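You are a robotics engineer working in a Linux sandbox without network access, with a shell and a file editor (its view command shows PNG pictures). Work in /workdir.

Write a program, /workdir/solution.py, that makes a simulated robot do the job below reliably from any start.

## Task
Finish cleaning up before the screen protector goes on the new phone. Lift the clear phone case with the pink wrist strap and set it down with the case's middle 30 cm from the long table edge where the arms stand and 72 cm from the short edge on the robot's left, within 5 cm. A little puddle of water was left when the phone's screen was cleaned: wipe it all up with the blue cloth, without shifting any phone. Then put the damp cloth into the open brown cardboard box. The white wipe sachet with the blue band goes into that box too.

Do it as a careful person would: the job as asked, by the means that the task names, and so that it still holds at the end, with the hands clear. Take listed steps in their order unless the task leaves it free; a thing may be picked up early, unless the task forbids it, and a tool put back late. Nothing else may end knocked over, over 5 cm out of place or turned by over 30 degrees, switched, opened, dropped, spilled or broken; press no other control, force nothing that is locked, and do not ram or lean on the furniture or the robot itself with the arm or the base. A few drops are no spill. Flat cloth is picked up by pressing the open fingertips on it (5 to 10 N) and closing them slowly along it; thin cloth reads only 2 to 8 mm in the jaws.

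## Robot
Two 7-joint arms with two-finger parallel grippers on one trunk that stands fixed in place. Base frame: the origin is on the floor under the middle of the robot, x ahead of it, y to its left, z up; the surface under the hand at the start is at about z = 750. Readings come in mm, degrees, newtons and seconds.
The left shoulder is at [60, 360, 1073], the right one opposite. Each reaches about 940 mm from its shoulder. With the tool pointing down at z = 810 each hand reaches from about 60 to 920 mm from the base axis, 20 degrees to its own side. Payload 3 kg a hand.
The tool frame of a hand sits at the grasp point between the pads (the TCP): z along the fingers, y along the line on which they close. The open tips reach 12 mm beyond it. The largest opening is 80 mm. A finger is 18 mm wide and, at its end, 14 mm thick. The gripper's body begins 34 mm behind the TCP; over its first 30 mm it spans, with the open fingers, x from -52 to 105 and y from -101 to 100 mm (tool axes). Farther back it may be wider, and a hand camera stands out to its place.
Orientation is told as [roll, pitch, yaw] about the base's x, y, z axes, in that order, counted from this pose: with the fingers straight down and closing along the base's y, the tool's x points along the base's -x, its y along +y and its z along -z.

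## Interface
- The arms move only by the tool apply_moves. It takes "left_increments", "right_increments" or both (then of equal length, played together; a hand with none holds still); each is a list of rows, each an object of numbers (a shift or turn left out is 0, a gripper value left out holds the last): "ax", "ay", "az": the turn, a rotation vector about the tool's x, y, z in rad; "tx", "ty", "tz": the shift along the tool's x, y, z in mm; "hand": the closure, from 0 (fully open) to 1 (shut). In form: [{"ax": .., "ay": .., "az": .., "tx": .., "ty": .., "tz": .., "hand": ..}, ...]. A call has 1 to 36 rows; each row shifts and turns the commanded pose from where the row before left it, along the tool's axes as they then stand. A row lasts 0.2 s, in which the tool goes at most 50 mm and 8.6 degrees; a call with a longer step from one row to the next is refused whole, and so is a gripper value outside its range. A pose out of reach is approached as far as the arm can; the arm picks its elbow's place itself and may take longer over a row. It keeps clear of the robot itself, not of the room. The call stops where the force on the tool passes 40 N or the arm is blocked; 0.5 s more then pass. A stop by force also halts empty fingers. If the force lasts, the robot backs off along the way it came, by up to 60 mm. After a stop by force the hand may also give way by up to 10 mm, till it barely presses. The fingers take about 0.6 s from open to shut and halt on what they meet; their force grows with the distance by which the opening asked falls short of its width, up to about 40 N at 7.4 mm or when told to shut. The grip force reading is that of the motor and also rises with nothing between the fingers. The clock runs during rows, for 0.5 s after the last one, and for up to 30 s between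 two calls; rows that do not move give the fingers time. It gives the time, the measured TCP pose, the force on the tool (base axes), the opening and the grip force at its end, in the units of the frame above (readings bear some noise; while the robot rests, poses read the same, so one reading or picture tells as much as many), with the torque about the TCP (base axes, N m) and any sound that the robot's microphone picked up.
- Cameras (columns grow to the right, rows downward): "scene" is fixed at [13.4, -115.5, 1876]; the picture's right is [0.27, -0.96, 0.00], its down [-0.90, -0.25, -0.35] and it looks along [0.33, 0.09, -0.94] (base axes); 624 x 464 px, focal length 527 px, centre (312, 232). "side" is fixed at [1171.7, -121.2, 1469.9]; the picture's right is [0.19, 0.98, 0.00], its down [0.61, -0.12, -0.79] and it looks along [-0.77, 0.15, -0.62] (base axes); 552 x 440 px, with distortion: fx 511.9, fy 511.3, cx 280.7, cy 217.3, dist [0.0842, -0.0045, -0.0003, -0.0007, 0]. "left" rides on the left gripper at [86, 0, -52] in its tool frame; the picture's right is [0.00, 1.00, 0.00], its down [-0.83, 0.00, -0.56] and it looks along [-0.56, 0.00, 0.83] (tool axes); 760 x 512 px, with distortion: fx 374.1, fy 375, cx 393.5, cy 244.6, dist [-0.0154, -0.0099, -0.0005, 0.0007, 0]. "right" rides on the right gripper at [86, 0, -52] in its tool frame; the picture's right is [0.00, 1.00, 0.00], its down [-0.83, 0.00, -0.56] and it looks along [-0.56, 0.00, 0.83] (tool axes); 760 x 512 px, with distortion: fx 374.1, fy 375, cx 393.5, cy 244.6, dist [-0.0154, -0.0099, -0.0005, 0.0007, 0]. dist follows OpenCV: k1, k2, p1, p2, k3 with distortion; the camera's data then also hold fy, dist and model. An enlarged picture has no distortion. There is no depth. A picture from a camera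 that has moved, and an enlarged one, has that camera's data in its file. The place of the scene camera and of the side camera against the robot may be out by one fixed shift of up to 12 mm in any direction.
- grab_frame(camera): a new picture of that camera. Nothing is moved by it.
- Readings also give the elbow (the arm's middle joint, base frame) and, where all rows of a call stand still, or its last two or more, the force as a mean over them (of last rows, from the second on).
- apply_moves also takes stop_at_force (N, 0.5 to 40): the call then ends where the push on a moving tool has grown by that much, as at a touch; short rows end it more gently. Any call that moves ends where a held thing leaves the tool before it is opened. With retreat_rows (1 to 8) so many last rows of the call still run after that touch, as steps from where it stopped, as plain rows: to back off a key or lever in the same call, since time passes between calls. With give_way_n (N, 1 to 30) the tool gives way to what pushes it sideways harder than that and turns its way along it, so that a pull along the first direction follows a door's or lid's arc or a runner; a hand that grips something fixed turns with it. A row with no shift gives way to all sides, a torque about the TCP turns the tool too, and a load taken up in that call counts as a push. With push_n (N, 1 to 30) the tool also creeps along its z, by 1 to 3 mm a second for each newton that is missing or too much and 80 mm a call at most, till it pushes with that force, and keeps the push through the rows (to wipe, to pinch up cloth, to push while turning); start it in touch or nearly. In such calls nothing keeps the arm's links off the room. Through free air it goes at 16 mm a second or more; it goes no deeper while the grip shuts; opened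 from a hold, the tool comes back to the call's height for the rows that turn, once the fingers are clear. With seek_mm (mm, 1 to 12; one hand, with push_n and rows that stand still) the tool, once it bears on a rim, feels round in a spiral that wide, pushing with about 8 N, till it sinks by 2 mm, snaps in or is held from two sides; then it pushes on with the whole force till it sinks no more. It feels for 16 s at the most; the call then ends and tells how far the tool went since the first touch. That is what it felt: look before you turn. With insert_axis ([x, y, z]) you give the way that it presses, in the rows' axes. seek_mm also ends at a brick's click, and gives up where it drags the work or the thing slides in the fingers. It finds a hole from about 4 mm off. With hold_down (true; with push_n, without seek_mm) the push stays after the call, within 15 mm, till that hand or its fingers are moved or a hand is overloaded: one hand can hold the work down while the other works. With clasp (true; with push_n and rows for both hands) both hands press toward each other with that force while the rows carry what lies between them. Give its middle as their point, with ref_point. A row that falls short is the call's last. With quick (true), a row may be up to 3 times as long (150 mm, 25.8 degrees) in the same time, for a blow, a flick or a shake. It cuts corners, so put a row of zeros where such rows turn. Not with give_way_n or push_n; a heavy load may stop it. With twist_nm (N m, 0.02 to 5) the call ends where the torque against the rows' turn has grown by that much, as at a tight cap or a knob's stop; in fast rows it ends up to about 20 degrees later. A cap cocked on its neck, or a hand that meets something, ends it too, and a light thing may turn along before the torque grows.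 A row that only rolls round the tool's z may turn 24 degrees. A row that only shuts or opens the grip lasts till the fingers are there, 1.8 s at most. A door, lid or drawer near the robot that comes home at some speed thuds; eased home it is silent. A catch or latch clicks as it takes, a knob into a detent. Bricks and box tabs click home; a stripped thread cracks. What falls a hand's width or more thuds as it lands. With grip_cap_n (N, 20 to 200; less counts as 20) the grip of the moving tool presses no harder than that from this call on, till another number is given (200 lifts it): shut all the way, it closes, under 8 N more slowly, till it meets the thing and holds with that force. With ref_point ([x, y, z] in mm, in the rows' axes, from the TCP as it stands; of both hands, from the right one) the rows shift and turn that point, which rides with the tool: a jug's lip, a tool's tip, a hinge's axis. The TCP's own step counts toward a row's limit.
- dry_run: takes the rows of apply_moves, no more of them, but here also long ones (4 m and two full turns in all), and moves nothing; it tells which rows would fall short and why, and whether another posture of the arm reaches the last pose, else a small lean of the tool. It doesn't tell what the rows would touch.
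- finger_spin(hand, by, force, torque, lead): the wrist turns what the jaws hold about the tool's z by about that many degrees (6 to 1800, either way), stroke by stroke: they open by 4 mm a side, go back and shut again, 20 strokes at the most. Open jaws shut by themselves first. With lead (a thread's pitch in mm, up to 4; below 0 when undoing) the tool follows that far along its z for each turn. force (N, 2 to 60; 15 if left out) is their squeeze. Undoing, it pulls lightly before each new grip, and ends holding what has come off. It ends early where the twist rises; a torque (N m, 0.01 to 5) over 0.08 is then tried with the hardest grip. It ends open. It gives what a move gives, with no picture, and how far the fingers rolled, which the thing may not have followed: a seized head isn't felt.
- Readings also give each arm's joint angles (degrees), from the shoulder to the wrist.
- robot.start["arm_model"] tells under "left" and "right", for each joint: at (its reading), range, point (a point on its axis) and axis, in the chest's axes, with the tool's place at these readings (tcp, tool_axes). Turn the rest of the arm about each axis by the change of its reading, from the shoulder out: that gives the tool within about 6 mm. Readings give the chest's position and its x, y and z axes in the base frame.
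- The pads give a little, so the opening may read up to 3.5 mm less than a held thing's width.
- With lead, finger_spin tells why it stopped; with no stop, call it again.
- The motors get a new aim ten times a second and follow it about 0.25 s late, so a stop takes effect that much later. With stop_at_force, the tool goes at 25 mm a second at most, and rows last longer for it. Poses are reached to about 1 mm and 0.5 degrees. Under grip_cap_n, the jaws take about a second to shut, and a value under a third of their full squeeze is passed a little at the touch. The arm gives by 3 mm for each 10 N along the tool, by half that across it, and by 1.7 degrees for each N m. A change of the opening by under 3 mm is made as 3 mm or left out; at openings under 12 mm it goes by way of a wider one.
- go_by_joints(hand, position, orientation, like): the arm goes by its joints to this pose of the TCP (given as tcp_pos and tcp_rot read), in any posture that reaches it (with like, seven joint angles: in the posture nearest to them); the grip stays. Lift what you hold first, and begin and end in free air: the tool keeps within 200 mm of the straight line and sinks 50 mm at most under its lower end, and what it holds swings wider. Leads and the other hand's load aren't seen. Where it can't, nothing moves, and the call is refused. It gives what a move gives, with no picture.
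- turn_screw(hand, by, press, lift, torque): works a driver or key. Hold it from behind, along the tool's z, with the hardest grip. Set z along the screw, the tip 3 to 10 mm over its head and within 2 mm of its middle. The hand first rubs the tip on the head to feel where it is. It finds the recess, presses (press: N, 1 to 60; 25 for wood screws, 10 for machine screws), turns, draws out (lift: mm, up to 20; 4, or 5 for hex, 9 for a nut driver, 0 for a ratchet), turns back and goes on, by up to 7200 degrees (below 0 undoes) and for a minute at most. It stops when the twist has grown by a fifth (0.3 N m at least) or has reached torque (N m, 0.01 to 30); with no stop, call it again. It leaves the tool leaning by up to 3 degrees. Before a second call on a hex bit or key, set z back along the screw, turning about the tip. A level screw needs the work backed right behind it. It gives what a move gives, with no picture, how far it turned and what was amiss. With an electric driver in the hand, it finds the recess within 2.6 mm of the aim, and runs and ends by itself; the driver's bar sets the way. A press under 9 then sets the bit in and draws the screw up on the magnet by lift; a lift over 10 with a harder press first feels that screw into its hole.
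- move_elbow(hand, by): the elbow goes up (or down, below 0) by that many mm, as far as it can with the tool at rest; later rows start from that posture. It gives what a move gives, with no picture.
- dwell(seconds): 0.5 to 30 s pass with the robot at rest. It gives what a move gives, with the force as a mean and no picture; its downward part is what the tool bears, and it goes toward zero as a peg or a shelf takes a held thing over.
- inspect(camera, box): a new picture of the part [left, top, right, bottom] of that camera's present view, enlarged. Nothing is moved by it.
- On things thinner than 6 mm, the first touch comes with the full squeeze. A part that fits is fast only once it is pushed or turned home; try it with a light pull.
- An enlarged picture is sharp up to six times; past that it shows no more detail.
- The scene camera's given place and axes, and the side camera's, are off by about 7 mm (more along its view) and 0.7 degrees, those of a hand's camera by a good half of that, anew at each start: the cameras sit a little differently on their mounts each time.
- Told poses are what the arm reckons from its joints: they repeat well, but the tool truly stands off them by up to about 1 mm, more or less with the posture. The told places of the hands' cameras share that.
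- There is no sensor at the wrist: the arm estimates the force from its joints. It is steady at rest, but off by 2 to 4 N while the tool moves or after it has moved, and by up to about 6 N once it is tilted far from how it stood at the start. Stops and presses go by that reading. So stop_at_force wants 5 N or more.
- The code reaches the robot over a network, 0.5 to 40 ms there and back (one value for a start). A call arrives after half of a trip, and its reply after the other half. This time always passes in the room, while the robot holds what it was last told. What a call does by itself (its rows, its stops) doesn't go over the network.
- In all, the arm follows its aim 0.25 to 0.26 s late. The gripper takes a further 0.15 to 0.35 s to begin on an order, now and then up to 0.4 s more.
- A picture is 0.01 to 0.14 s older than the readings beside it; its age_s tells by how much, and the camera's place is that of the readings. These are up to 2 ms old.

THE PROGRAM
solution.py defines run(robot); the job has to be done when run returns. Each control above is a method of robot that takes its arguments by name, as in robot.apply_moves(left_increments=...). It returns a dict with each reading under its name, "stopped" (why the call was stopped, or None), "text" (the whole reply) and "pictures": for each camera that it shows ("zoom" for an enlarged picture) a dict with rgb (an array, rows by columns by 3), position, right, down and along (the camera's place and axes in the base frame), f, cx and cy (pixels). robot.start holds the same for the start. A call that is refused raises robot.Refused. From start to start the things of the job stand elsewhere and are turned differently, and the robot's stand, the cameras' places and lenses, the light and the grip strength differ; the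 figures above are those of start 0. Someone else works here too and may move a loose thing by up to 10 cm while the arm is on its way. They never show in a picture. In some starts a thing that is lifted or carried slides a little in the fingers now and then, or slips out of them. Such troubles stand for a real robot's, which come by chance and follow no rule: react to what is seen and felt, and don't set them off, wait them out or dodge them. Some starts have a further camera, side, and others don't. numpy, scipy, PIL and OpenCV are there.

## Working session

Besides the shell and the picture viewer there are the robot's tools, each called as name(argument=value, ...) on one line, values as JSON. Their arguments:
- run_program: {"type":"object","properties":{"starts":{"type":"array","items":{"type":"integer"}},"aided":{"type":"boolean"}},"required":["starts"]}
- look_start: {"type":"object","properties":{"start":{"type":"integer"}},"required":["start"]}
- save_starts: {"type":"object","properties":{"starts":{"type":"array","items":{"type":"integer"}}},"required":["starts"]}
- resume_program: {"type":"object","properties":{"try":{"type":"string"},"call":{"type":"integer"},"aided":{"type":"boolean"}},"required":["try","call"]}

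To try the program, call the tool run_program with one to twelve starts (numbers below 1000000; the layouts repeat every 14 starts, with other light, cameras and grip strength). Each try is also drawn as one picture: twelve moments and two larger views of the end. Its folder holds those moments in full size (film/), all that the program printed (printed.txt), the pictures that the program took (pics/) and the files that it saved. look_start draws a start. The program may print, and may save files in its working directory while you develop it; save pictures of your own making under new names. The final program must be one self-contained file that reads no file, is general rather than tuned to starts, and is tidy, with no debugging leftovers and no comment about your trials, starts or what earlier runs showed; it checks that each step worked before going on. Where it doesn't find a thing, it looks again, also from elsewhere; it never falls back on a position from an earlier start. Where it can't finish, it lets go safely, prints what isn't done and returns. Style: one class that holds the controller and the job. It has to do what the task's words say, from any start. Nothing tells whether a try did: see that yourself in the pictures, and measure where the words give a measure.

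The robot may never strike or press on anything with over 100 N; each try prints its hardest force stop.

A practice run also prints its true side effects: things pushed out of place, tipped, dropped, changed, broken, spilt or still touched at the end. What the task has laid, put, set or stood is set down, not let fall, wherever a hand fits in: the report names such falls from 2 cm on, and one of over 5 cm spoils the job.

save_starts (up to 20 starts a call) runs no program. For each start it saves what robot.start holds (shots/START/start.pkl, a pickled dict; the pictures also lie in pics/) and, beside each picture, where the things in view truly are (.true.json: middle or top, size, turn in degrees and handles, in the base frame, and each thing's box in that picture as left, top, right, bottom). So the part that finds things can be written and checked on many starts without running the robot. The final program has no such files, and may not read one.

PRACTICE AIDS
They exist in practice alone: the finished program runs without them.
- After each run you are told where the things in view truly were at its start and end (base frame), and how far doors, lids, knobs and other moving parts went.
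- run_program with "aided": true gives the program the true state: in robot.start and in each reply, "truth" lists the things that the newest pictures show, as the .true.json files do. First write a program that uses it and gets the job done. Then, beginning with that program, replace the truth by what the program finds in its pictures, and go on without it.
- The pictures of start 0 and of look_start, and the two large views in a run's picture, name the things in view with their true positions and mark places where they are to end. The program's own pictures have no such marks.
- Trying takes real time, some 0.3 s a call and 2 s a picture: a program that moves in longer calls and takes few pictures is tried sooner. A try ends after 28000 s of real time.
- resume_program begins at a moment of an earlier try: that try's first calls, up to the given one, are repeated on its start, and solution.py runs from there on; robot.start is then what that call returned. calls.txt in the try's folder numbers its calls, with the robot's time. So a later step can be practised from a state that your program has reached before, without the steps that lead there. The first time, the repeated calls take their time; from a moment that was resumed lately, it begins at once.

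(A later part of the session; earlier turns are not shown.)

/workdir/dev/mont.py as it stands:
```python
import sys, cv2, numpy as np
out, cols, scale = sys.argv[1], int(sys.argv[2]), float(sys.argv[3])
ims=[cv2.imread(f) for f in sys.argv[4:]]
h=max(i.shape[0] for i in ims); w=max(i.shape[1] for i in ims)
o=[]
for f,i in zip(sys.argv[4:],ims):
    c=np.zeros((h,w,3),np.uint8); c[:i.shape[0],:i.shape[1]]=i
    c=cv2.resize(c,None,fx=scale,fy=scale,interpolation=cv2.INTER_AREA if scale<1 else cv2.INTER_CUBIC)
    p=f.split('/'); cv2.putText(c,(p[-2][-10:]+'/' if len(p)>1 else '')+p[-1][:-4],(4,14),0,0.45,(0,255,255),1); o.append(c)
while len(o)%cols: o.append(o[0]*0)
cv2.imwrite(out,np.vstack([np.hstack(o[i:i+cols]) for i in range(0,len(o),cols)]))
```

run_program(starts=[14,15,16,17,18,19,20], aided=true)

```text
start 14: the program ran to its end; ended at 35 s after 33 calls; force stops 0; side effects: none; picture: runs/015_start14/film.png
truly, at the start (base frame, mm): clear phone case middle [572.0, 334.0, 758.0], turned -133.0 degrees; clear middle patch top [500.0, -270.0, 750.0], turned -90.0 degrees; wet wipe sachet middle [282.0, -119.0, 751.0], turned -116.0 degrees; open cardboard box middle [573.0, -20.0, 815.0], turned -90.0 degrees; microfibre cloth middle [344.0, 318.0, 751.0], its own corners [[262.0, 389.0, 751.0], [274.0, 241.0, 751.0], [421.0, 249.0, 751.0], [409.0, 396.0, 751.0]], 100% lying open; felt squeegee middle [760.0, -185.0, 753.0], turned -78.0 degrees; screen protector middle [536.0, 354.0, 751.0], turned -170.0 degrees; backing film middle [540.0, 355.0, 751.0], turned -170.0 degrees; paper sleeve middle [534.0, 369.0, 752.0]
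truly, at the end (base frame, mm): clear phone case middle [572.0, 334.0, 758.0], turned -133.0 degrees; clear middle patch top [500.0, -270.0, 750.0], turned -90.0 degrees; wet wipe sachet middle [282.0, -119.0, 751.0], turned -116.0 degrees; open cardboard box middle [573.0, -20.0, 815.0], turned -90.0 degrees; microfibre cloth middle [344.0, 318.0, 751.0], its own corners [[262.0, 389.0, 751.0], [274.0, 241.0, 751.0], [421.0, 249.0, 751.0], [409.0, 396.0, 751.0]], 100% lying open; new phone power key middle [412.0, 112.0, 756.0], slid to -0.0 (shut 0.0, open 1.0); new phone volume down key middle [433.0, 112.0, 756.0], slid to -0.0 (shut 0.0, open 1.0); new phone volume up key middle [448.0, 112.0, 756.0], slid to -0.0 (shut 0.0, open 1.0); new phone middle [400.0, 150.0, 755.0], turned -90.0 degrees; paper sleeve middle [534.0, 369.0, 752.0]; screen protector middle [536.0, 354.0, 751.0], turned -170.0 degrees; backing film middle [540.0, 355.0, 751.0], turned -170.0 degrees; strap collar middle [647.0, 258.0, 756.0], turned to -0.8 degrees (shut -95.0, open 95.0); trapezium card middle [336.0, -491.0, 750.0], turned -85.0 degrees; card holder middle [462.0, -457.0, 752.0], turned -92.0 degrees; triangle card middle [420.0, -481.0, 751.0], turned -54.0 degrees
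truly, parts that move: new phone volume down key slides from 0 (shut) to 1 (open) mm: -0 at the start, -0 to -0 on the way, -0 at the end; new phone volume up key slides from 0 (shut) to 1 (open) mm: -0 at the start, -0 to -0 on the way, -0 at the end; strap collar turns from -95 (shut) to 95 (open) degrees: -0.8 at the start, -0.8 to -0.8 on the way, -0.8 at the end; strap ring turns from -55 (shut) to 105 (open) degrees: 0.1 at the start, 0.1 to 0.1 on the way, 0.1 at the end; new phone power key slides from 0 (shut) to 1 (open) mm: -0 at the start, -0 to -0 on the way, -0 at the end

start 15: the program ran to its end; ended at 34 s after 33 calls; force stops 0; side effects: none; picture: runs/015_start15/film.png
truly, at the start (base frame, mm): clear phone case middle [572.0, 234.0, 758.0], turned -133.0 degrees; clear middle patch top [500.0, -370.0, 750.0], turned -90.0 degrees; wet wipe sachet middle [259.0, -184.0, 751.0], turned 93.0 degrees; open cardboard box middle [573.0, -120.0, 815.0], turned -90.0 degrees; microfibre cloth middle [344.0, 218.0, 751.0], its own corners [[262.0, 288.0, 751.0], [274.0, 141.0, 751.0], [421.0, 149.0, 751.0], [409.0, 296.0, 751.0]], 100% lying open; strap collar middle [647.0, 158.0, 756.0], turned to -0.8 degrees (shut -95.0, open 95.0); wrist strap middle [643.0, 103.0, 754.0]; screen protector middle [536.0, 254.0, 751.0], turned -170.0 degrees; backing film middle [540.0, 255.0, 751.0], turned -170.0 degrees; paper sleeve middle [534.0, 269.0, 752.0]; blue phone middle [800.0, 225.0, 755.0], turned -9.0 degrees; silicone phone case middle [800.0, 225.0, 755.0], turned -9.0 degrees; dry wipe sachet middle [835.0, 55.0, 751.0], turned -100.0 degrees
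truly, at the end (base frame, mm): clear phone case middle [572.0, 234.0, 758.0], turned -133.0 degrees; clear middle patch top [500.0, -370.0, 750.0], turned -90.0 degrees; wet wipe sachet middle [259.0, -184.0, 751.0], turned 93.0 degrees; open cardboard box middle [573.0, -120.0, 815.0], turned -90.0 degrees; microfibre cloth middle [344.0, 218.0, 751.0], its own corners [[262.0, 288.0, 751.0], [274.0, 141.0, 751.0], [421.0, 149.0, 751.0], [409.0, 296.0, 751.0]], 100% lying open; new phone power key middle [412.0, 12.0, 756.0], slid to -0.0 (shut 0.0, open 1.0); new phone volume down key middle [433.0, 12.0, 756.0], slid to -0.0 (shut 0.0, open 1.0); new phone volume up key middle [448.0, 12.0, 756.0], slid to -0.0 (shut 0.0, open 1.0); new phone middle [400.0, 50.0, 755.0], turned -90.0 degrees; paper sleeve middle [534.0, 269.0, 752.0]; screen protector middle [536.0, 254.0, 751.0], turned -170.0 degrees; backing film middle [540.0, 255.0, 751.0], turned -170.0 degrees
truly, parts that move: strap collar turns from -95 (shut) to 95 (open) degrees: -0.8 at the start, -0.8 to -0.8 on the way, -0.8 at the end; strap ring turns from -55 (shut) to 105 (open) degrees: 0.1 at the start, 0.1 to 0.1 on the way, 0.1 at the end; new phone volume up key slides from 0 (shut) to 1 (open) mm: -0 at the start, -0 to -0 on the way, -0 at the end; new phone volume down key slides from 0 (shut) to 1 (open) mm: -0 at the start, -0 to -0 on the way, -0 at the end; new phone power key slides from 0 (shut) to 1 (open) mm: -0 at the start, -0 to -0 on the way, -0 at the end

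start 16: the program ran to its end; ended at 38 s after 33 calls; force stops 0; side effects: none; picture: runs/015_start16/film.png
truly, at the start (base frame, mm): clear phone case middle [572.0, 234.0, 758.0], turned -133.0 degrees; clear middle patch top [500.0, -370.0, 750.0], turned -90.0 degrees; wet wipe sachet middle [335.0, -318.0, 751.0], turned -86.0 degrees; open cardboard box middle [536.0, -150.0, 815.0], turned -175.0 degrees; microfibre cloth middle [344.0, 218.0, 751.0], its own corners [[262.0, 289.0, 751.0], [274.0, 141.0, 751.0], [421.0, 149.0, 751.0], [409.0, 296.0, 751.0]], 100% lying open; strap collar middle [647.0, 158.0, 756.0], turned to -0.8 degrees (shut -95.0, open 95.0); wrist strap middle [643.0, 103.0, 754.0]; strap ring middle [640.0, 175.0, 756.0], turned to 0.1 degrees (shut -55.0, open 105.0); screen protector middle [536.0, 254.0, 751.0], turned -170.0 degrees; backing film middle [540.0, 255.0, 751.0], turned -170.0 degrees; paper sleeve middle [534.0, 269.0, 752.0]; silicone phone case middle [800.0, 225.0, 755.0], turned -9.0 degrees; blue phone middle [800.0, 225.0, 755.0], turned -9.0 degrees; felt squeegee middle [760.0, -285.0, 753.0], turned -78.0 degrees; dry wipe sachet middle [835.0, 55.0, 751.0], turned -100.0 degrees; new phone middle [400.0, 50.0, 755.0], turned -90.0 degrees
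truly, at the end (base frame, mm): clear phone case middle [572.0, 234.0, 758.0], turned -133.0 degrees; clear middle patch top [500.0, -370.0, 750.0], turned -90.0 degrees; wet wipe sachet middle [335.0, -318.0, 751.0], turned -86.0 degrees; open cardboard box middle [536.0, -150.0, 815.0], turned -175.0 degrees; microfibre cloth middle [344.0, 218.0, 751.0], its own corners [[262.0, 289.0, 751.0], [274.0, 141.0, 751.0], [421.0, 149.0, 751.0], [409.0, 296.0, 751.0]], 100% lying open; card holder middle [462.0, -557.0, 752.0], turned -92.0 degrees; trapezium card middle [336.0, -591.0, 750.0], turned -85.0 degrees; triangle card middle [420.0, -581.0, 751.0], turned -54.0 degrees; circle card middle [400.0, -603.0, 750.0], turned -90.0 degrees; star card middle [360.0, -613.0, 751.0], turned -90.0 degrees; paper sleeve middle [534.0, 269.0, 752.0]; screen protector middle [536.0, 254.0, 751.0], turned -170.0 degrees; backing film middle [540.0, 255.0, 751.0], turned -170.0 degrees; new phone power key middle [412.0, 12.0, 756.0], slid to -0.0 (shut 0.0, open 1.0); new phone volume down key middle [433.0, 12.0, 756.0], slid to -0.0 (shut 0.0, open 1.0); new phone volume up key middle [448.0, 12.0, 756.0], slid to -0.0 (shut 0.0, open 1.0)
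truly, parts that move: strap collar turns from -95 (shut) to 95 (open) degrees: -0.8 at the start, -0.8 to -0.8 on the way, -0.8 at the end; strap ring turns from -55 (shut) to 105 (open) degrees: 0.1 at the start, 0.1 to 0.1 on the way, 0.1 at the end; new phone volume up key slides from 0 (shut) to 1 (open) mm: -0 at the start, -0 to -0 on the way, -0 at the end; new phone volume down key slides from 0 (shut) to 1 (open) mm: -0 at the start, -0 to -0 on the way, -0 at the end; new phone power key slides from 0 (shut) to 1 (open) mm: -0 at the start, -0 to -0 on the way, -0 at the end

start 17: the program ran to its end; ended at 35 s after 33 calls; force stops 0; side effects: none; picture: runs/015_start17/film.png
truly, at the start (base frame, mm): clear phone case middle [622.0, 284.0, 758.0], turned -133.0 degrees; clear middle patch top [550.0, -320.0, 750.0], turned -90.0 degrees; wet wipe sachet middle [316.0, -48.0, 751.0], turned -140.0 degrees; open cardboard box middle [601.0, -103.0, 815.0], turned 7.0 degrees; microfibre cloth middle [394.0, 268.0, 751.0], its own corners [[312.0, 339.0, 751.0], [324.0, 191.0, 751.0], [471.0, 199.0, 751.0], [459.0, 346.0, 751.0]], 100% lying open; paper sleeve middle [584.0, 319.0, 752.0]; screen protector middle [586.0, 304.0, 751.0], turned -170.0 degrees; backing film middle [590.0, 305.0, 751.0], turned -170.0 degrees; strap collar middle [697.0, 208.0, 756.0], turned to -0.8 degrees (shut -95.0, open 95.0); wrist strap middle [693.0, 153.0, 754.0]; new phone middle [450.0, 100.0, 755.0], turned -90.0 degrees
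truly, at the end (base frame, mm): clear phone case middle [622.0, 284.0, 758.0], turned -133.0 degrees; clear middle patch top [550.0, -320.0, 750.0], turned -90.0 degrees; wet wipe sachet middle [316.0, -48.0, 751.0], turned -140.0 degrees; open cardboard box middle [601.0, -103.0, 815.0], turned 7.0 degrees; microfibre cloth middle [394.0, 268.0, 751.0], its own corners [[312.0, 339.0, 751.0], [324.0, 191.0, 751.0], [471.0, 199.0, 751.0], [459.0, 346.0, 751.0]], 100% lying open; new phone power key middle [462.0, 62.0, 756.0], slid to -0.0 (shut 0.0, open 1.0); new phone volume down key middle [483.0, 62.0, 756.0], slid to -0.0 (shut 0.0, open 1.0); new phone middle [450.0, 100.0, 755.0], turned -90.0 degrees; new phone volume up key middle [498.0, 62.0, 756.0], slid to -0.0 (shut 0.0, open 1.0); paper sleeve middle [584.0, 319.0, 752.0]; screen protector middle [586.0, 304.0, 751.0], turned -170.0 degrees; backing film middle [590.0, 305.0, 751.0], turned -170.0 degrees
truly, parts that move: strap collar turns from -95 (shut) to 95 (open) degrees: -0.8 at the start, -0.8 to -0.8 on the way, -0.8 at the end; strap ring turns from -55 (shut) to 105 (open) degrees: 0.1 at the start, 0.1 to 0.1 on the way, 0.1 at the end; new phone volume up key slides from 0 (shut) to 1 (open) mm: -0 at the start, -0 to -0 on the way, -0 at the end; new phone volume down key slides from 0 (shut) to 1 (open) mm: -0 at the start, -0 to -0 on the way, -0 at the end; new phone power key slides from 0 (shut) to 1 (open) mm: -0 at the start, -0 to -0 on the way, -0 at the end

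start 18: the program ran to its end; ended at 35 s after 33 calls; force stops 0; side effects: none; picture: runs/015_start18/film.png
truly, at the start (base frame, mm): clear phone case middle [572.0, 284.0, 758.0], turned -133.0 degrees; clear middle patch top [500.0, -320.0, 750.0], turned -90.0 degrees; wet wipe sachet middle [322.0, -94.0, 751.0], turned 175.0 degrees; open cardboard box middle [567.0, -104.0, 815.0], turned -7.0 degrees; microfibre cloth middle [344.0, 268.0, 751.0], its own corners [[262.0, 338.0, 751.0], [274.0, 191.0, 751.0], [421.0, 199.0, 751.0], [409.0, 346.0, 751.0]], 100% lying open; screen protector middle [536.0, 304.0, 751.0], turned -170.0 degrees; backing film middle [540.0, 305.0, 751.0], turned -170.0 degrees; paper sleeve middle [534.0, 319.0, 752.0]; strap collar middle [647.0, 208.0, 756.0], turned to -0.8 degrees (shut -95.0, open 95.0); wrist strap middle [643.0, 153.0, 754.0]; new phone middle [400.0, 100.0, 755.0], turned -90.0 degrees; felt squeegee middle [759.0, -235.0, 753.0], turned -78.0 degrees
truly, at the end (base frame, mm): clear phone case middle [572.0, 284.0, 758.0], turned -133.0 degrees; clear middle patch top [500.0, -320.0, 750.0], turned -90.0 degrees; wet wipe sachet middle [322.0, -94.0, 751.0], turned 175.0 degrees; open cardboard box middle [567.0, -104.0, 815.0], turned -7.0 degrees; microfibre cloth middle [344.0, 268.0, 751.0], its own corners [[262.0, 338.0, 751.0], [274.0, 191.0, 751.0], [421.0, 199.0, 751.0], [409.0, 346.0, 751.0]], 100% lying open; new phone power key middle [412.0, 62.0, 756.0], slid to -0.0 (shut 0.0, open 1.0); new phone volume down key middle [433.0, 62.0, 756.0], slid to -0.0 (shut 0.0, open 1.0); new phone volume up key middle [448.0, 62.0, 756.0], slid to -0.0 (shut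 0.0, open 1.0); new phone middle [400.0, 100.0, 755.0], turned -90.0 degrees; paper sleeve middle [534.0, 319.0, 752.0]; screen protector middle [536.0, 304.0, 751.0], turned -170.0 degrees; backing film middle [540.0, 305.0, 751.0], turned -170.0 degrees; strap ring middle [640.0, 225.0, 756.0], turned to 0.1 degrees (shut -55.0, open 105.0); strap collar middle [647.0, 208.0, 756.0], turned to -0.8 degrees (shut -95.0, open 95.0); wrist strap middle [643.0, 153.0, 754.0]
truly, parts that move: strap collar turns from -95 (shut) to 95 (open) degrees: -0.8 at the start, -0.8 to -0.8 on the way, -0.8 at the end; strap ring turns from -55 (shut) to 105 (open) degrees: 0.1 at the start, 0.1 to 0.1 on the way, 0.1 at the end; new phone volume up key slides from 0 (shut) to 1 (open) mm: -0 at the start, -0 to -0 on the way, -0 at the end; new phone volume down key slides from 0 (shut) to 1 (open) mm: -0 at the start, -0 to -0 on the way, -0 at the end; new phone power key slides from 0 (shut) to 1 (open) mm: -0 at the start, -0 to -0 on the way, -0 at the end

start 19: the program ran to its end; ended at 33 s after 33 calls; force stops 0; side effects: none; picture: runs/015_start19/film.png
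truly, at the start (base frame, mm): clear phone case middle [622.0, 334.0, 758.0], turned -133.0 degrees; clear middle patch top [550.0, -270.0, 750.0], turned -90.0 degrees; wet wipe sachet middle [362.0, -218.0, 751.0], turned 89.0 degrees; open cardboard box middle [661.0, 21.0, 815.0], turned -93.0 degrees; microfibre cloth middle [394.0, 318.0, 751.0], its own corners [[312.0, 388.0, 751.0], [324.0, 241.0, 751.0], [471.0, 249.0, 751.0], [459.0, 396.0, 751.0]], 100% lying open; felt squeegee middle [809.0, -185.0, 753.0], turned -78.0 degrees; screen protector middle [586.0, 354.0, 751.0], turned -170.0 degrees; backing film middle [590.0, 355.0, 751.0], turned -170.0 degrees; paper sleeve middle [584.0, 369.0, 752.0]; strap ring middle [690.0, 275.0, 756.0], turned to 0.1 degrees (shut -55.0, open 105.0); strap collar middle [697.0, 258.0, 756.0], turned to -0.8 degrees (shut -95.0, open 95.0); new phone middle [450.0, 150.0, 755.0], turned -90.0 degrees; fitting tray middle [835.0, -20.0, 756.0], turned -2.0 degrees; new phone volume up key middle [498.0, 112.0, 756.0], slid to -0.0 (shut 0.0, open 1.0); wrist strap middle [693.0, 203.0, 754.0]
truly, at the end (base frame, mm): clear phone case middle [622.0, 334.0, 758.0], turned -133.0 degrees; clear middle patch top [550.0, -270.0, 750.0], turned -90.0 degrees; wet wipe sachet middle [315.0, -284.0, 751.0], turned 82.0 degrees; open cardboard box middle [661.0, 21.0, 815.0], turned -93.0 degrees; microfibre cloth middle [394.0, 318.0, 751.0], its own corners [[312.0, 388.0, 751.0], [324.0, 241.0, 751.0], [471.0, 249.0, 751.0], [459.0, 396.0, 751.0]], 100% lying open; trapezium card middle [386.0, -491.0, 750.0], turned -86.0 degrees; card holder middle [511.0, -457.0, 752.0], turned -92.0 degrees; triangle card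 middle [469.0, -481.0, 751.0], turned -54.0 degrees; star card middle [409.0, -513.0, 751.0], turned -90.0 degrees; circle card middle [450.0, -503.0, 750.0], turned -90.0 degrees; paper sleeve middle [584.0, 369.0, 752.0]; screen protector middle [586.0, 354.0, 751.0], turned -170.0 degrees; backing film middle [590.0, 355.0, 751.0], turned -170.0 degrees; new phone power key middle [462.0, 112.0, 756.0], slid to -0.0 (shut 0.0, open 1.0); new phone volume down key middle [483.0, 112.0, 756.0], slid to -0.0 (shut 0.0, open 1.0); new phone volume up key middle [498.0, 112.0, 756.0], slid to -0.0 (shut 0.0, open 1.0)
truly, parts that move: strap ring turns from -55 (shut) to 105 (open) degrees: 0.1 at the start, 0.1 to 0.1 on the way, 0.1 at the end; strap collar turns from -95 (shut) to 95 (open) degrees: -0.8 at the start, -0.8 to -0.8 on the way, -0.8 at the end; new phone volume up key slides from 0 (shut) to 1 (open) mm: -0 at the start, -0 to -0 on the way, -0 at the end; new phone volume down key slides from 0 (shut) to 1 (open) mm: -0 at the start, -0 to -0 on the way, -0 at the end; new phone power key slides from 0 (shut) to 1 (open) mm: -0 at the start, -0 to -0 on the way, -0 at the end

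start 20: the program ran to its end; ended at 34 s after 33 calls; force stops 0; side effects: none; picture: runs/015_start20/film.png
truly, at the start (base frame, mm): clear phone case middle [572.0, 334.0, 758.0], turned -133.0 degrees; clear middle patch top [500.0, -270.0, 750.0], turned -90.0 degrees; wet wipe sachet middle [348.0, -186.0, 751.0], turned -109.0 degrees; open cardboard box middle [561.0, -24.0, 815.0], turned -12.0 degrees; microfibre cloth middle [344.0, 318.0, 751.0], its own corners [[262.0, 388.0, 751.0], [274.0, 241.0, 751.0], [421.0, 249.0, 751.0], [409.0, 396.0, 751.0]], 100% lying open; screen protector middle [536.0, 354.0, 751.0], turned -170.0 degrees; backing film middle [540.0, 355.0, 751.0], turned -170.0 degrees; paper sleeve middle [534.0, 369.0, 752.0]; new phone volume up key middle [448.0, 112.0, 756.0], slid to -0.0 (shut 0.0, open 1.0); strap ring middle [640.0, 275.0, 756.0], turned to 0.1 degrees (shut -55.0, open 105.0); felt squeegee middle [759.0, -185.0, 753.0], turned -78.0 degrees; new phone volume down key middle [433.0, 112.0, 756.0], slid to -0.0 (shut 0.0, open 1.0); strap collar middle [647.0, 258.0, 756.0], turned to -0.8 degrees (shut -95.0, open 95.0); new phone middle [400.0, 150.0, 755.0], turned -90.0 degrees; wrist strap middle [643.0, 203.0, 754.0]; fitting tray middle [785.0, -20.0, 756.0], turned -2.0 degrees
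truly, at the end (base frame, mm): clear phone case middle [572.0, 334.0, 758.0], turned -133.0 degrees; clear middle patch top [500.0, -270.0, 750.0], turned -90.0 degrees; wet wipe sachet middle [348.0, -186.0, 751.0], turned -109.0 degrees; open cardboard box middle [561.0, -24.0, 815.0], turned -12.0 degrees; microfibre cloth middle [344.0, 318.0, 751.0], its own corners [[262.0, 388.0, 751.0], [274.0, 241.0, 751.0], [421.0, 249.0, 751.0], [409.0, 396.0, 751.0]], 100% lying open; card holder middle [461.0, -457.0, 752.0], turned -92.0 degrees; paper sleeve middle [534.0, 369.0, 752.0]; screen protector middle [536.0, 354.0, 751.0], turned -170.0 degrees; backing film middle [540.0, 355.0, 751.0], turned -170.0 degrees; new phone power key middle [412.0, 112.0, 756.0], slid to -0.0 (shut 0.0, open 1.0); triangle card middle [419.0, -481.0, 751.0], turned -54.0 degrees; trapezium card middle [336.0, -491.0, 750.0], turned -86.0 degrees; new phone volume down key middle [433.0, 112.0, 756.0], slid to -0.0 (shut 0.0, open 1.0); new phone volume up key middle [448.0, 112.0, 756.0], slid to -0.0 (shut 0.0, open 1.0); circle card middle [400.0, -503.0, 750.0], turned -90.0 degrees; star card middle [359.0, -513.0, 751.0], turned -90.0 degrees
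truly, parts that move: new phone volume up key slides from 0 (shut) to 1 (open) mm: -0 at the start, -0 to -0 on the way, -0 at the end; strap ring turns from -55 (shut) to 105 (open) degrees: 0.1 at the start, 0.1 to 0.1 on the way, 0.1 at the end; new phone volume down key slides from 0 (shut) to 1 (open) mm: -0 at the start, -0 to -0 on the way, -0 at the end; strap collar turns from -95 (shut) to 95 (open) degrees: -0.8 at the start, -0.8 to -0.8 on the way, -0.8 at the end; new phone power key slides from 0 (shut) to 1 (open) mm: -0 at the start, -0 to -0 on the way, -0 at the end
```

```bash
ls /workdir/runs
```

```text
002_start0
003_start0
004_start0
005_start0
006_start0
007_start0
008_start0
009_start2
010_start2
011_start2
012_start2
013_start2
014_start2
014_start6
015_start14
015_start15
015_start16
015_start17
015_start18
015_start19
015_start20
```

```bash
cd /workdir; python3 dev/mont.py view/a.png 4 0.5 $(for s in 14 15 16 17 18 19 20; do for n in L1 L2 R1 R2; do echo runs/015_start$s/$n.png; done; done)
```

```text
(no output)
```

View /workdir/view/a.png

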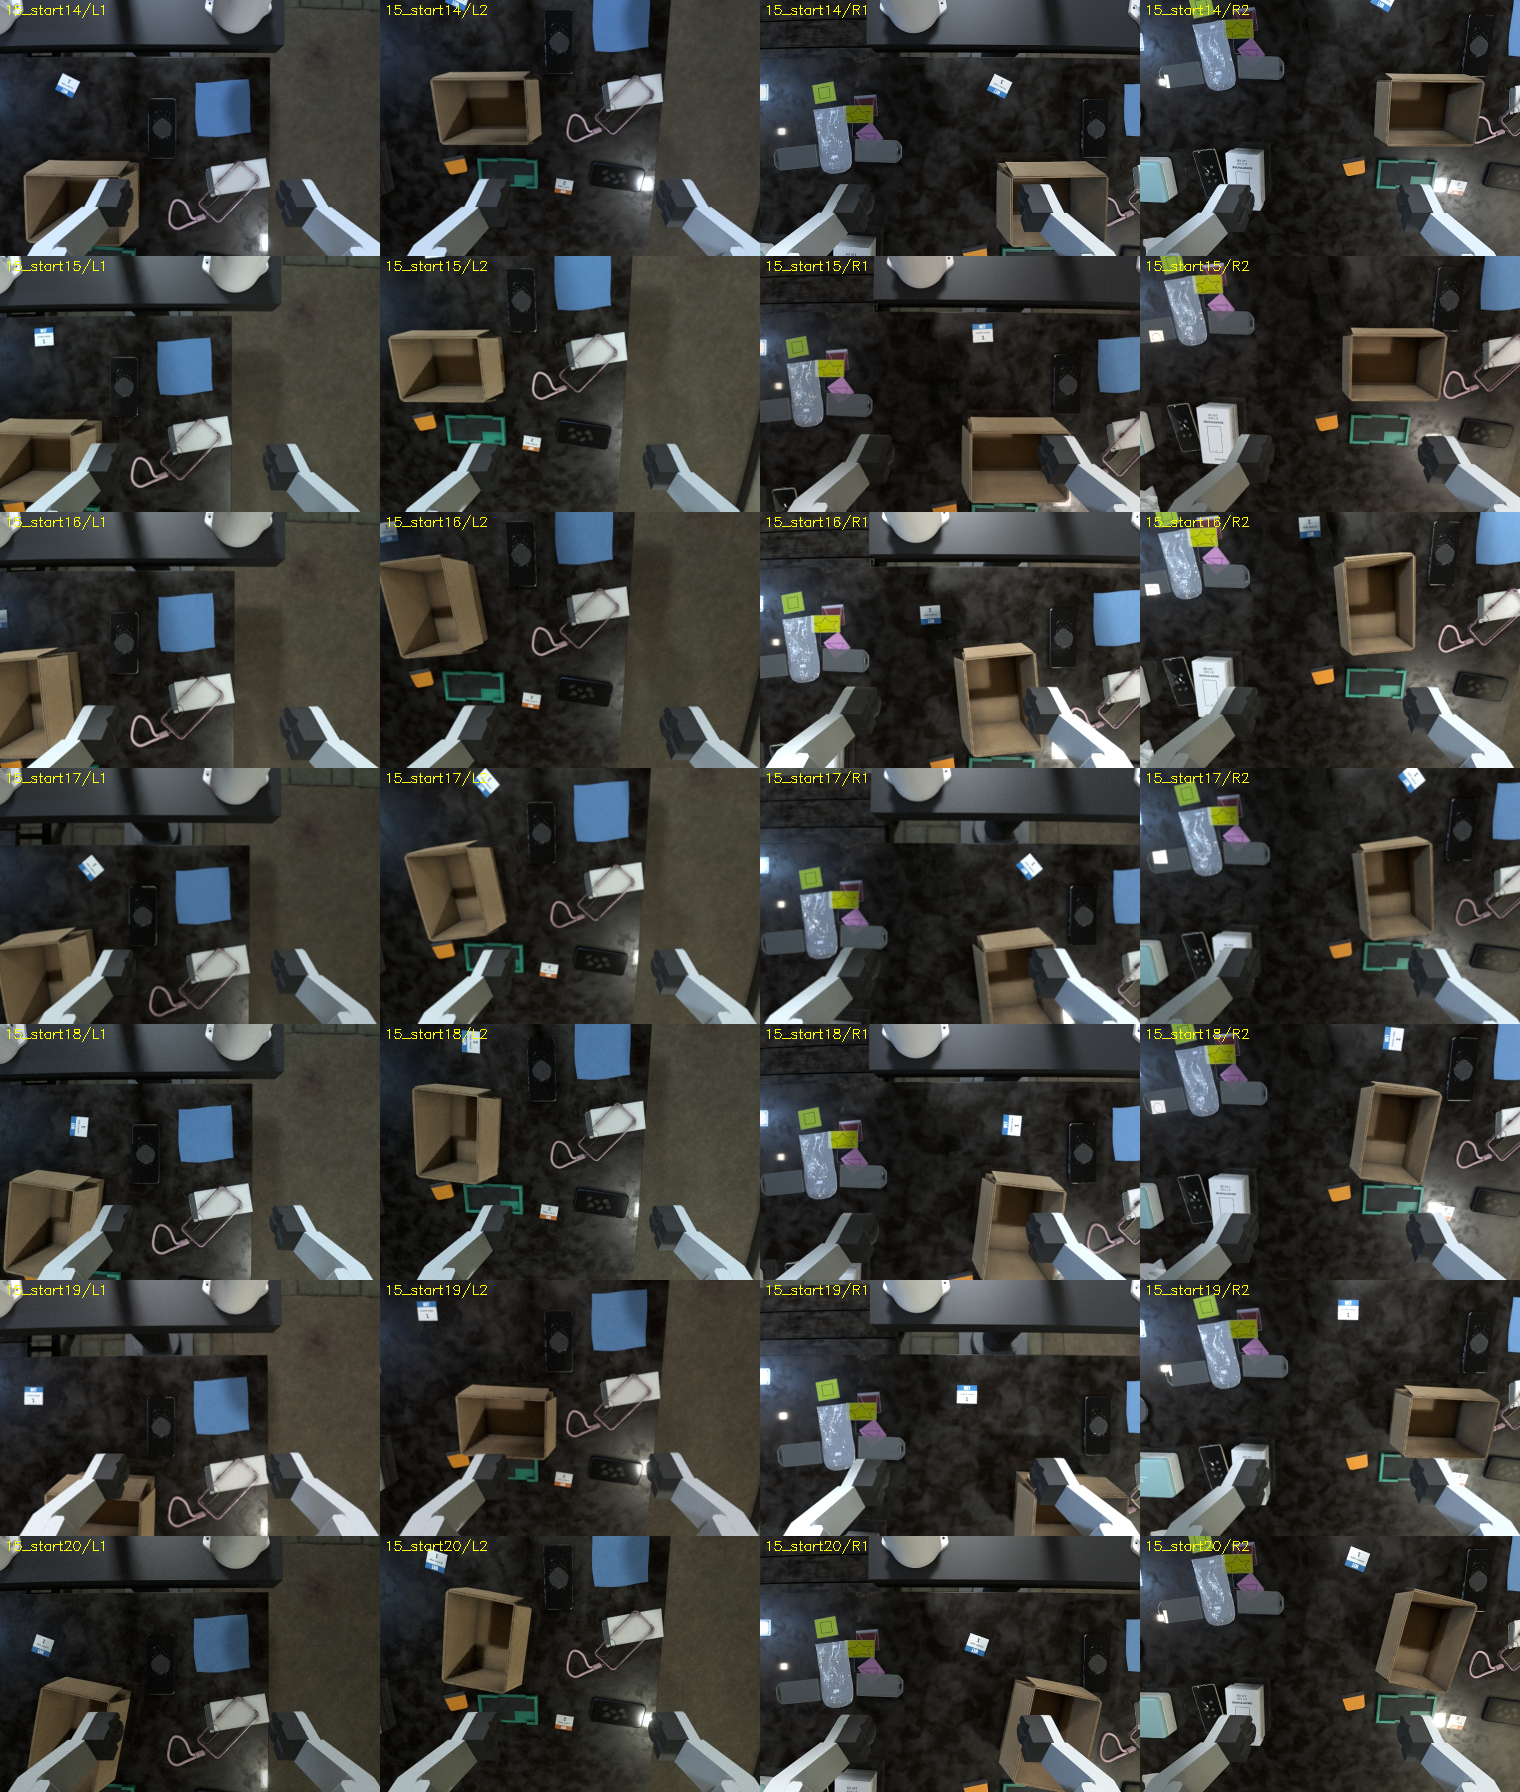

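run_program(starts=[21,22,23,24,25,26,27], aided=true)

```text
start 21: the program ran to its end; ended at 32 s after 33 calls; force stops 0; side effects: none; picture: runs/016_start21/film.png
truly, at the start (base frame, mm): clear phone case middle [622.0, 334.0, 758.0], turned -133.0 degrees; clear middle patch top [550.0, -270.0, 750.0], turned -90.0 degrees; wet wipe sachet middle [389.0, -260.0, 751.0], turned 4.0 degrees; open cardboard box middle [624.0, -62.0, 815.0], turned 1.0 degrees; microfibre cloth middle [394.0, 318.0, 751.0], its own corners [[312.0, 388.0, 751.0], [324.0, 241.0, 751.0], [471.0, 249.0, 751.0], [459.0, 396.0, 751.0]], 100% lying open; screen protector middle [586.0, 354.0, 751.0], turned -170.0 degrees; backing film middle [590.0, 355.0, 751.0], turned -170.0 degrees; paper sleeve middle [584.0, 369.0, 752.0]; strap ring middle [690.0, 275.0, 756.0], turned to 0.1 degrees (shut -55.0, open 105.0); strap collar middle [697.0, 258.0, 756.0], turned to -0.8 degrees (shut -95.0, open 95.0); wrist strap middle [693.0, 203.0, 754.0]; felt squeegee middle [809.0, -185.0, 753.0], turned -78.0 degrees; new phone middle [450.0, 150.0, 755.0], turned -90.0 degrees; fitting tray middle [835.0, -20.0, 756.0], turned -2.0 degrees
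truly, at the end (base frame, mm): clear phone case middle [622.0, 334.0, 758.0], turned -133.0 degrees; clear middle patch top [550.0, -270.0, 750.0], turned -90.0 degrees; wet wipe sachet middle [389.0, -260.0, 751.0], turned 4.0 degrees; open cardboard box middle [624.0, -62.0, 815.0], turned 1.0 degrees; microfibre cloth middle [394.0, 318.0, 751.0], its own corners [[312.0, 388.0, 751.0], [324.0, 241.0, 751.0], [471.0, 249.0, 751.0], [459.0, 396.0, 751.0]], 100% lying open; trapezium card middle [386.0, -491.0, 750.0], turned -86.0 degrees; card holder middle [511.0, -457.0, 752.0], turned -92.0 degrees; triangle card middle [469.0, -481.0, 751.0], turned -54.0 degrees; circle card middle [450.0, -503.0, 750.0], turned -90.0 degrees; star card middle [409.0, -513.0, 751.0], turned -90.0 degrees; paper sleeve middle [584.0, 369.0, 752.0]; screen protector middle [586.0, 354.0, 751.0], turned -170.0 degrees; backing film middle [590.0, 355.0, 751.0], turned -170.0 degrees; clear wrapper middle [483.0, -583.0, 752.0]; square card middle [350.0, -608.0, 750.0], turned -80.0 degrees; new phone power key middle [462.0, 112.0, 756.0], slid to -0.0 (shut 0.0, open 1.0)
truly, parts that move: strap ring turns from -55 (shut) to 105 (open) degrees: 0.1 at the start, 0.1 to 0.1 on the way, 0.1 at the end; strap collar turns from -95 (shut) to 95 (open) degrees: -0.8 at the start, -0.8 to -0.8 on the way, -0.8 at the end; new phone volume up key slides from 0 (shut) to 1 (open) mm: -0 at the start, -0 to -0 on the way, -0 at the end; new phone volume down key slides from 0 (shut) to 1 (open) mm: -0 at the start, -0 to -0 on the way, -0 at the end; new phone power key slides from 0 (shut) to 1 (open) mm: -0 at the start, -0 to -0 on the way, -0 at the end

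start 22: the program ran to its end; ended at 35 s after 33 calls; force stops 0; side effects: none; picture: runs/016_start22/film.png
truly, at the start (base frame, mm): clear phone case middle [572.0, 234.0, 758.0], turned -133.0 degrees; clear middle patch top [500.0, -370.0, 750.0], turned -90.0 degrees; wet wipe sachet middle [291.0, -172.0, 751.0], turned 104.0 degrees; open cardboard box middle [542.0, -120.0, 815.0], turned -178.0 degrees; microfibre cloth middle [344.0, 218.0, 751.0], its own corners [[262.0, 288.0, 751.0], [274.0, 141.0, 751.0], [421.0, 149.0, 751.0], [409.0, 296.0, 751.0]], 100% lying open; screen protector middle [536.0, 254.0, 751.0], turned -170.0 degrees; paper sleeve middle [534.0, 269.0, 752.0]; backing film middle [540.0, 255.0, 751.0], turned -170.0 degrees; new phone power key middle [412.0, 12.0, 756.0], slid to -0.0 (shut 0.0, open 1.0)
truly, at the end (base frame, mm): clear phone case middle [572.0, 234.0, 758.0], turned -133.0 degrees; clear middle patch top [500.0, -370.0, 750.0], turned -90.0 degrees; wet wipe sachet middle [386.0, -144.0, 751.0], turned 108.0 degrees; open cardboard box middle [542.0, -120.0, 815.0], turned -178.0 degrees; microfibre cloth middle [344.0, 218.0, 751.0], its own corners [[262.0, 288.0, 751.0], [274.0, 141.0, 751.0], [421.0, 149.0, 751.0], [409.0, 296.0, 751.0]], 100% lying open; new phone power key middle [412.0, 12.0, 756.0], slid to -0.0 (shut 0.0, open 1.0); new phone volume down key middle [433.0, 12.0, 756.0], slid to -0.0 (shut 0.0, open 1.0); new phone volume up key middle [448.0, 12.0, 756.0], slid to -0.0 (shut 0.0, open 1.0); new phone middle [400.0, 50.0, 755.0], turned -90.0 degrees; paper sleeve middle [534.0, 269.0, 752.0]; screen protector middle [536.0, 254.0, 751.0], turned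 -170.0 degrees; backing film middle [540.0, 255.0, 751.0], turned -170.0 degrees
truly, parts that move: new phone power key slides from 0 (shut) to 1 (open) mm: -0 at the start, -0 to -0 on the way, -0 at the end; strap collar turns from -95 (shut) to 95 (open) degrees: -0.8 at the start, -0.8 to -0.8 on the way, -0.8 at the end; strap ring turns from -55 (shut) to 105 (open) degrees: 0.1 at the start, 0.1 to 0.1 on the way, 0.1 at the end; new phone volume up key slides from 0 (shut) to 1 (open) mm: -0 at the start, -0 to -0 on the way, -0 at the end; new phone volume down key slides from 0 (shut) to 1 (open) mm: -0 at the start, -0 to -0 on the way, -0 at the end

start 23: the program ran to its end; ended at 32 s after 29 calls; force stops 0; side effects: none; picture: runs/016_start23/film.png
truly, at the start (base frame, mm): clear phone case middle [572.0, 234.0, 758.0], turned -133.0 degrees; clear middle patch top [500.0, -370.0, 750.0], turned -90.0 degrees; wet wipe sachet middle [431.0, -66.0, 751.0], turned -8.0 degrees; open cardboard box middle [573.0, -120.0, 815.0], turned -90.0 degrees; microfibre cloth middle [344.0, 218.0, 751.0], its own corners [[262.0, 288.0, 751.0], [274.0, 141.0, 751.0], [421.0, 149.0, 751.0], [409.0, 296.0, 751.0]], 100% lying open; strap ring middle [640.0, 175.0, 756.0], turned to 0.1 degrees (shut -55.0, open 105.0); strap collar middle [647.0, 158.0, 756.0], turned to -0.8 degrees (shut -95.0, open 95.0); screen protector middle [536.0, 254.0, 751.0], turned -170.0 degrees; backing film middle [540.0, 255.0, 751.0], turned -170.0 degrees; paper sleeve middle [534.0, 269.0, 752.0]; wrist strap middle [643.0, 103.0, 754.0]; new phone volume up key middle [448.0, 12.0, 756.0], slid to -0.0 (shut 0.0, open 1.0); new phone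 volume down key middle [433.0, 12.0, 756.0], slid to -0.0 (shut 0.0, open 1.0); new phone power key middle [412.0, 12.0, 756.0], slid to -0.0 (shut 0.0, open 1.0); new phone middle [400.0, 50.0, 755.0], turned -90.0 degrees
truly, at the end (base frame, mm): clear phone case middle [572.0, 234.0, 758.0], turned -133.0 degrees; clear middle patch top [500.0, -370.0, 750.0], turned -90.0 degrees; wet wipe sachet middle [431.0, -66.0, 751.0], turned -8.0 degrees; open cardboard box middle [573.0, -120.0, 815.0], turned -90.0 degrees; microfibre cloth middle [344.0, 218.0, 751.0], its own corners [[262.0, 288.0, 751.0], [274.0, 141.0, 751.0], [421.0, 149.0, 751.0], [409.0, 296.0, 751.0]], 100% lying open; new phone volume down key middle [433.0, 12.0, 756.0], slid to -0.0 (shut 0.0, open 1.0); new phone volume up key middle [448.0, 12.0, 756.0], slid to -0.0 (shut 0.0, open 1.0); new phone power key middle [412.0, 12.0, 756.0], slid to -0.0 (shut 0.0, open 1.0); new phone middle [400.0, 50.0, 755.0], turned -90.0 degrees; wrist strap middle [643.0, 103.0, 754.0]; strap collar middle [647.0, 158.0, 756.0], turned to -0.8 degrees (shut -95.0, open 95.0); strap ring middle [640.0, 175.0, 756.0], turned to 0.1 degrees (shut -55.0, open 105.0); paper sleeve middle [534.0, 269.0, 752.0]; screen protector middle [536.0, 254.0, 751.0], turned -170.0 degrees; backing film middle [540.0, 255.0, 751.0], turned -170.0 degrees; fitting tray middle [785.0, -120.0, 756.0], turned -2.0 degrees
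truly, parts that move: strap ring turns from -55 (shut) to 105 (open) degrees: 0.1 at the start, 0.1 to 0.1 on the way, 0.1 at the end; strap collar turns from -95 (shut) to 95 (open) degrees: -0.8 at the start, -0.8 to -0.8 on the way, -0.8 at the end; new phone volume up key slides from 0 (shut) to 1 (open) mm: -0 at the start, -0 to -0 on the way, -0 at the end; new phone volume down key slides from 0 (shut) to 1 (open) mm: -0 at the start, -0 to -0 on the way, -0 at the end; new phone power key slides from 0 (shut) to 1 (open) mm: -0 at the start, -0 to -0 on the way, -0 at the end

start 24: the program ran to its end; ended at 36 s after 33 calls; force stops 0; side effects: none; picture: runs/016_start24/film.png
truly, at the start (base frame, mm): clear phone case middle [622.0, 284.0, 758.0], turned -133.0 degrees; clear middle patch top [550.0, -320.0, 750.0], turned -90.0 degrees; wet wipe sachet middle [277.0, 91.0, 751.0], turned 80.0 degrees; open cardboard box middle [513.0, -101.0, 815.0], turned 175.0 degrees; microfibre cloth middle [394.0, 268.0, 751.0], its own corners [[312.0, 338.0, 751.0], [324.0, 191.0, 751.0], [471.0, 199.0, 751.0], [459.0, 346.0, 751.0]], 100% lying open; new phone volume up key middle [498.0, 62.0, 756.0], slid to -0.0 (shut 0.0, open 1.0); felt squeegee middle [809.0, -235.0, 753.0], turned -78.0 degrees; fitting tray middle [835.0, -70.0, 756.0], turned -2.0 degrees; paper sleeve middle [584.0, 319.0, 752.0]; screen protector middle [586.0, 304.0, 751.0], turned -170.0 degrees; backing film middle [590.0, 305.0, 751.0], turned -170.0 degrees; new phone middle [450.0, 100.0, 755.0], turned -90.0 degrees
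truly, at the end (base frame, mm): clear phone case middle [622.0, 284.0, 758.0], turned -133.0 degrees; clear middle patch top [550.0, -320.0, 750.0], turned -90.0 degrees; wet wipe sachet middle [277.0, 91.0, 751.0], turned 80.0 degrees; open cardboard box middle [513.0, -101.0, 815.0], turned 175.0 degrees; microfibre cloth middle [394.0, 268.0, 751.0], its own corners [[312.0, 338.0, 751.0], [324.0, 191.0, 751.0], [471.0, 199.0, 751.0], [459.0, 346.0, 751.0]], 100% lying open; new phone middle [450.0, 100.0, 755.0], turned -90.0 degrees; new phone power key middle [462.0, 62.0, 756.0], slid to -0.0 (shut 0.0, open 1.0); new phone volume down key middle [483.0, 62.0, 756.0], slid to -0.0 (shut 0.0, open 1.0); new phone volume up key middle [498.0, 62.0, 756.0], slid to -0.0 (shut 0.0, open 1.0); paper sleeve middle [584.0, 319.0, 752.0]; screen protector middle [586.0, 304.0, 751.0], turned -170.0 degrees; backing film middle [590.0, 305.0, 751.0], turned -170.0 degrees
truly, parts that move: new phone volume up key slides from 0 (shut) to 1 (open) mm: -0 at the start, -0 to -0 on the way, -0 at the end; strap ring turns from -55 (shut) to 105 (open) degrees: 0.1 at the start, 0.1 to 0.1 on the way, 0.1 at the end; strap collar turns from -95 (shut) to 95 (open) degrees: -0.8 at the start, -0.8 to -0.8 on the way, -0.8 at the end; new phone volume down key slides from 0 (shut) to 1 (open) mm: -0 at the start, -0 to -0 on the way, -0 at the end; new phone power key slides from 0 (shut) to 1 (open) mm: -0 at the start, -0 to -0 on the way, -0 at the end

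start 25: the program ran to its end; ended at 31 s after 29 calls; force stops 0; side effects: none; picture: runs/016_start25/film.png
truly, at the start (base frame, mm): clear phone case middle [622.0, 234.0, 758.0], turned -133.0 degrees; clear middle patch top [550.0, -370.0, 750.0], turned -90.0 degrees; wet wipe sachet middle [465.0, -164.0, 751.0], turned 124.0 degrees; open cardboard box middle [623.0, -120.0, 815.0], turned -90.0 degrees; microfibre cloth middle [394.0, 218.0, 751.0], its own corners [[312.0, 288.0, 751.0], [324.0, 141.0, 751.0], [471.0, 149.0, 751.0], [459.0, 296.0, 751.0]], 100% lying open; paper sleeve middle [584.0, 269.0, 752.0]; screen protector middle [586.0, 254.0, 751.0], turned -170.0 degrees; backing film middle [590.0, 255.0, 751.0], turned -170.0 degrees; strap ring middle [690.0, 175.0, 756.0], turned to 0.1 degrees (shut -55.0, open 105.0); strap collar middle [697.0, 158.0, 756.0], turned to -0.8 degrees (shut -95.0, open 95.0); wrist strap middle [693.0, 103.0, 754.0]; felt squeegee middle [809.0, -285.0, 753.0], turned -78.0 degrees
truly, at the end (base frame, mm): clear phone case middle [622.0, 234.0, 758.0], turned -133.0 degrees; clear middle patch top [550.0, -370.0, 750.0], turned -90.0 degrees; wet wipe sachet middle [465.0, -164.0, 751.0], turned 124.0 degrees; open cardboard box middle [623.0, -120.0, 815.0], turned -90.0 degrees; microfibre cloth middle [394.0, 218.0, 751.0], its own corners [[312.0, 288.0, 751.0], [324.0, 141.0, 751.0], [471.0, 149.0, 751.0], [459.0, 296.0, 751.0]], 100% lying open; new phone power key middle [462.0, 12.0, 756.0], slid to -0.0 (shut 0.0, open 1.0); new phone volume down key middle [483.0, 12.0, 756.0], slid to -0.0 (shut 0.0, open 1.0); new phone volume up key middle [498.0, 12.0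, 756.0], slid to -0.0 (shut 0.0, open 1.0); new phone middle [450.0, 50.0, 755.0], turned -90.0 degrees; paper sleeve middle [584.0, 269.0, 752.0]; wrist strap middle [693.0, 103.0, 754.0]; screen protector middle [586.0, 254.0, 751.0], turned -170.0 degrees; backing film middle [590.0, 255.0, 751.0], turned -170.0 degrees; felt squeegee middle [809.0, -285.0, 753.0], turned -78.0 degrees; fitting tray middle [835.0, -120.0, 756.0], turned -2.0 degrees; strap collar middle [697.0, 158.0, 756.0], turned to -0.8 degrees (shut -95.0, open 95.0)
truly, parts that move: strap ring turns from -55 (shut) to 105 (open) degrees: 0.1 at the start, 0.1 to 0.1 on the way, 0.1 at the end; strap collar turns from -95 (shut) to 95 (open) degrees: -0.8 at the start, -0.8 to -0.8 on the way, -0.8 at the end; new phone volume up key slides from 0 (shut) to 1 (open) mm: -0 at the start, -0 to -0 on the way, -0 at the end; new phone volume down key slides from 0 (shut) to 1 (open) mm: -0 at the start, -0 to -0 on the way, -0 at the end; new phone power key slides from 0 (shut) to 1 (open) mm: -0 at the start, -0 to -0 on the way, -0 at the end

start 26: the program ran to its end; ended at 35 s after 33 calls; force stops 0; side effects: none; picture: runs/016_start26/film.png
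truly, at the start (base frame, mm): clear phone case middle [622.0, 234.0, 758.0], turned -133.0 degrees; clear middle patch top [550.0, -370.0, 750.0], turned -90.0 degrees; wet wipe sachet middle [376.0, -163.0, 751.0], turned -157.0 degrees; open cardboard box middle [595.0, -132.0, 815.0], turned -88.0 degrees; microfibre cloth middle [394.0, 218.0, 751.0], its own corners [[312.0, 288.0, 751.0], [324.0, 141.0, 751.0], [471.0, 149.0, 751.0], [459.0, 296.0, 751.0]], 100% lying open; new phone middle [450.0, 50.0, 755.0], turned -90.0 degrees; screen protector middle [586.0, 254.0, 751.0], turned -170.0 degrees; backing film middle [590.0, 255.0, 751.0], turned -170.0 degrees
truly, at the end (base frame, mm): clear phone case middle [622.0, 234.0, 758.0], turned -133.0 degrees; clear middle patch top [550.0, -370.0, 750.0], turned -90.0 degrees; wet wipe sachet middle [376.0, -163.0, 751.0], turned -157.0 degrees; open cardboard box middle [595.0, -132.0, 815.0], turned -88.0 degrees; microfibre cloth middle [394.0, 218.0, 751.0], its own corners [[312.0, 288.0, 751.0], [324.0, 141.0, 751.0], [471.0, 149.0, 751.0], [459.0, 296.0, 751.0]], 100% lying open; new phone power key middle [462.0, 12.0, 756.0], slid to -0.0 (shut 0.0, open 1.0); new phone volume down key middle [483.0, 12.0, 756.0], slid to -0.0 (shut 0.0, open 1.0); new phone volume up key middle [498.0, 12.0, 756.0], slid to -0.0 (shut 0.0, open 1.0); new phone middle [450.0, 50.0, 755.0], turned -90.0 degrees; paper sleeve middle [584.0, 269.0, 752.0]; screen protector middle [586.0, 254.0, 751.0], turned -170.0 degrees; backing film middle [590.0, 255.0, 751.0], turned -170.0 degrees
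truly, parts that move: strap collar turns from -95 (shut) to 95 (open) degrees: -0.8 at the start, -0.8 to -0.8 on the way, -0.8 at the end; strap ring turns from -55 (shut) to 105 (open) degrees: 0.1 at the start, 0.1 to 0.1 on the way, 0.1 at the end; new phone volume up key slides from 0 (shut) to 1 (open) mm: -0 at the start, -0 to -0 on the way, -0 at the end; new phone volume down key slides from 0 (shut) to 1 (open) mm: -0 at the start, -0 to -0 on the way, -0 at the end; new phone power key slides from 0 (shut) to 1 (open) mm: -0 at the start, -0 to -0 on the way, -0 at the end

start 27: the program ran to its end; ended at 35 s after 33 calls; force stops 0; side effects: none; picture: runs/016_start27/film.png
truly, at the start (base frame, mm): clear phone case middle [622.0, 334.0, 758.0], turned -133.0 degrees; clear middle patch top [550.0, -270.0, 750.0], turned -90.0 degrees; wet wipe sachet middle [363.0, -49.0, 751.0], turned 151.0 degrees; open cardboard box middle [623.0, -20.0, 815.0], turned -90.0 degrees; microfibre cloth middle [394.0, 318.0, 751.0], its own corners [[312.0, 388.0, 751.0], [324.0, 241.0, 751.0], [471.0, 249.0, 751.0], [459.0, 396.0, 751.0]], 100% lying open; paper sleeve middle [584.0, 369.0, 752.0]; screen protector middle [586.0, 354.0, 751.0], turned -170.0 degrees; backing film middle [590.0, 355.0, 751.0], turned -170.0 degrees
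truly, at the end (base frame, mm): clear phone case middle [622.0, 334.0, 758.0], turned -133.0 degrees; clear middle patch top [550.0, -270.0, 750.0], turned -90.0 degrees; wet wipe sachet middle [363.0, -49.0, 751.0], turned 151.0 degrees; open cardboard box middle [623.0, -20.0, 815.0], turned -90.0 degrees; microfibre cloth middle [394.0, 318.0, 751.0], its own corners [[312.0, 388.0, 751.0], [324.0, 241.0, 751.0], [471.0, 249.0, 751.0], [459.0, 396.0, 751.0]], 100% lying open; new phone power key middle [462.0, 112.0, 756.0], slid to -0.0 (shut 0.0, open 1.0); new phone volume down key middle [483.0, 112.0, 756.0], slid to -0.0 (shut 0.0, open 1.0); new phone volume up key middle [498.0, 112.0, 756.0], slid to -0.0 (shut 0.0, open 1.0); new phone middle [450.0, 150.0, 755.0], turned -90.0 degrees; paper sleeve middle [584.0, 369.0, 752.0]; screen protector middle [586.0, 354.0, 751.0], turned -170.0 degrees; backing film middle [590.0, 355.0, 751.0], turned -170.0 degrees; strap collar middle [697.0, 258.0, 756.0], turned to -0.8 degrees (shut -95.0, open 95.0)
truly, parts that move: strap collar turns from -95 (shut) to 95 (open) degrees: -0.8 at the start, -0.8 to -0.8 on the way, -0.8 at the end; strap ring turns from -55 (shut) to 105 (open) degrees: 0.1 at the start, 0.1 to 0.1 on the way, 0.1 at the end; new phone volume up key slides from 0 (shut) to 1 (open) mm: -0 at the start, -0 to -0 on the way, -0 at the end; new phone volume down key slides from 0 (shut) to 1 (open) mm: -0 at the start, -0 to -0 on the way, -0 at the end; new phone power key slides from 0 (shut) to 1 (open) mm: -0 at the start, -0 to -0 on the way, -0 at the end
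```

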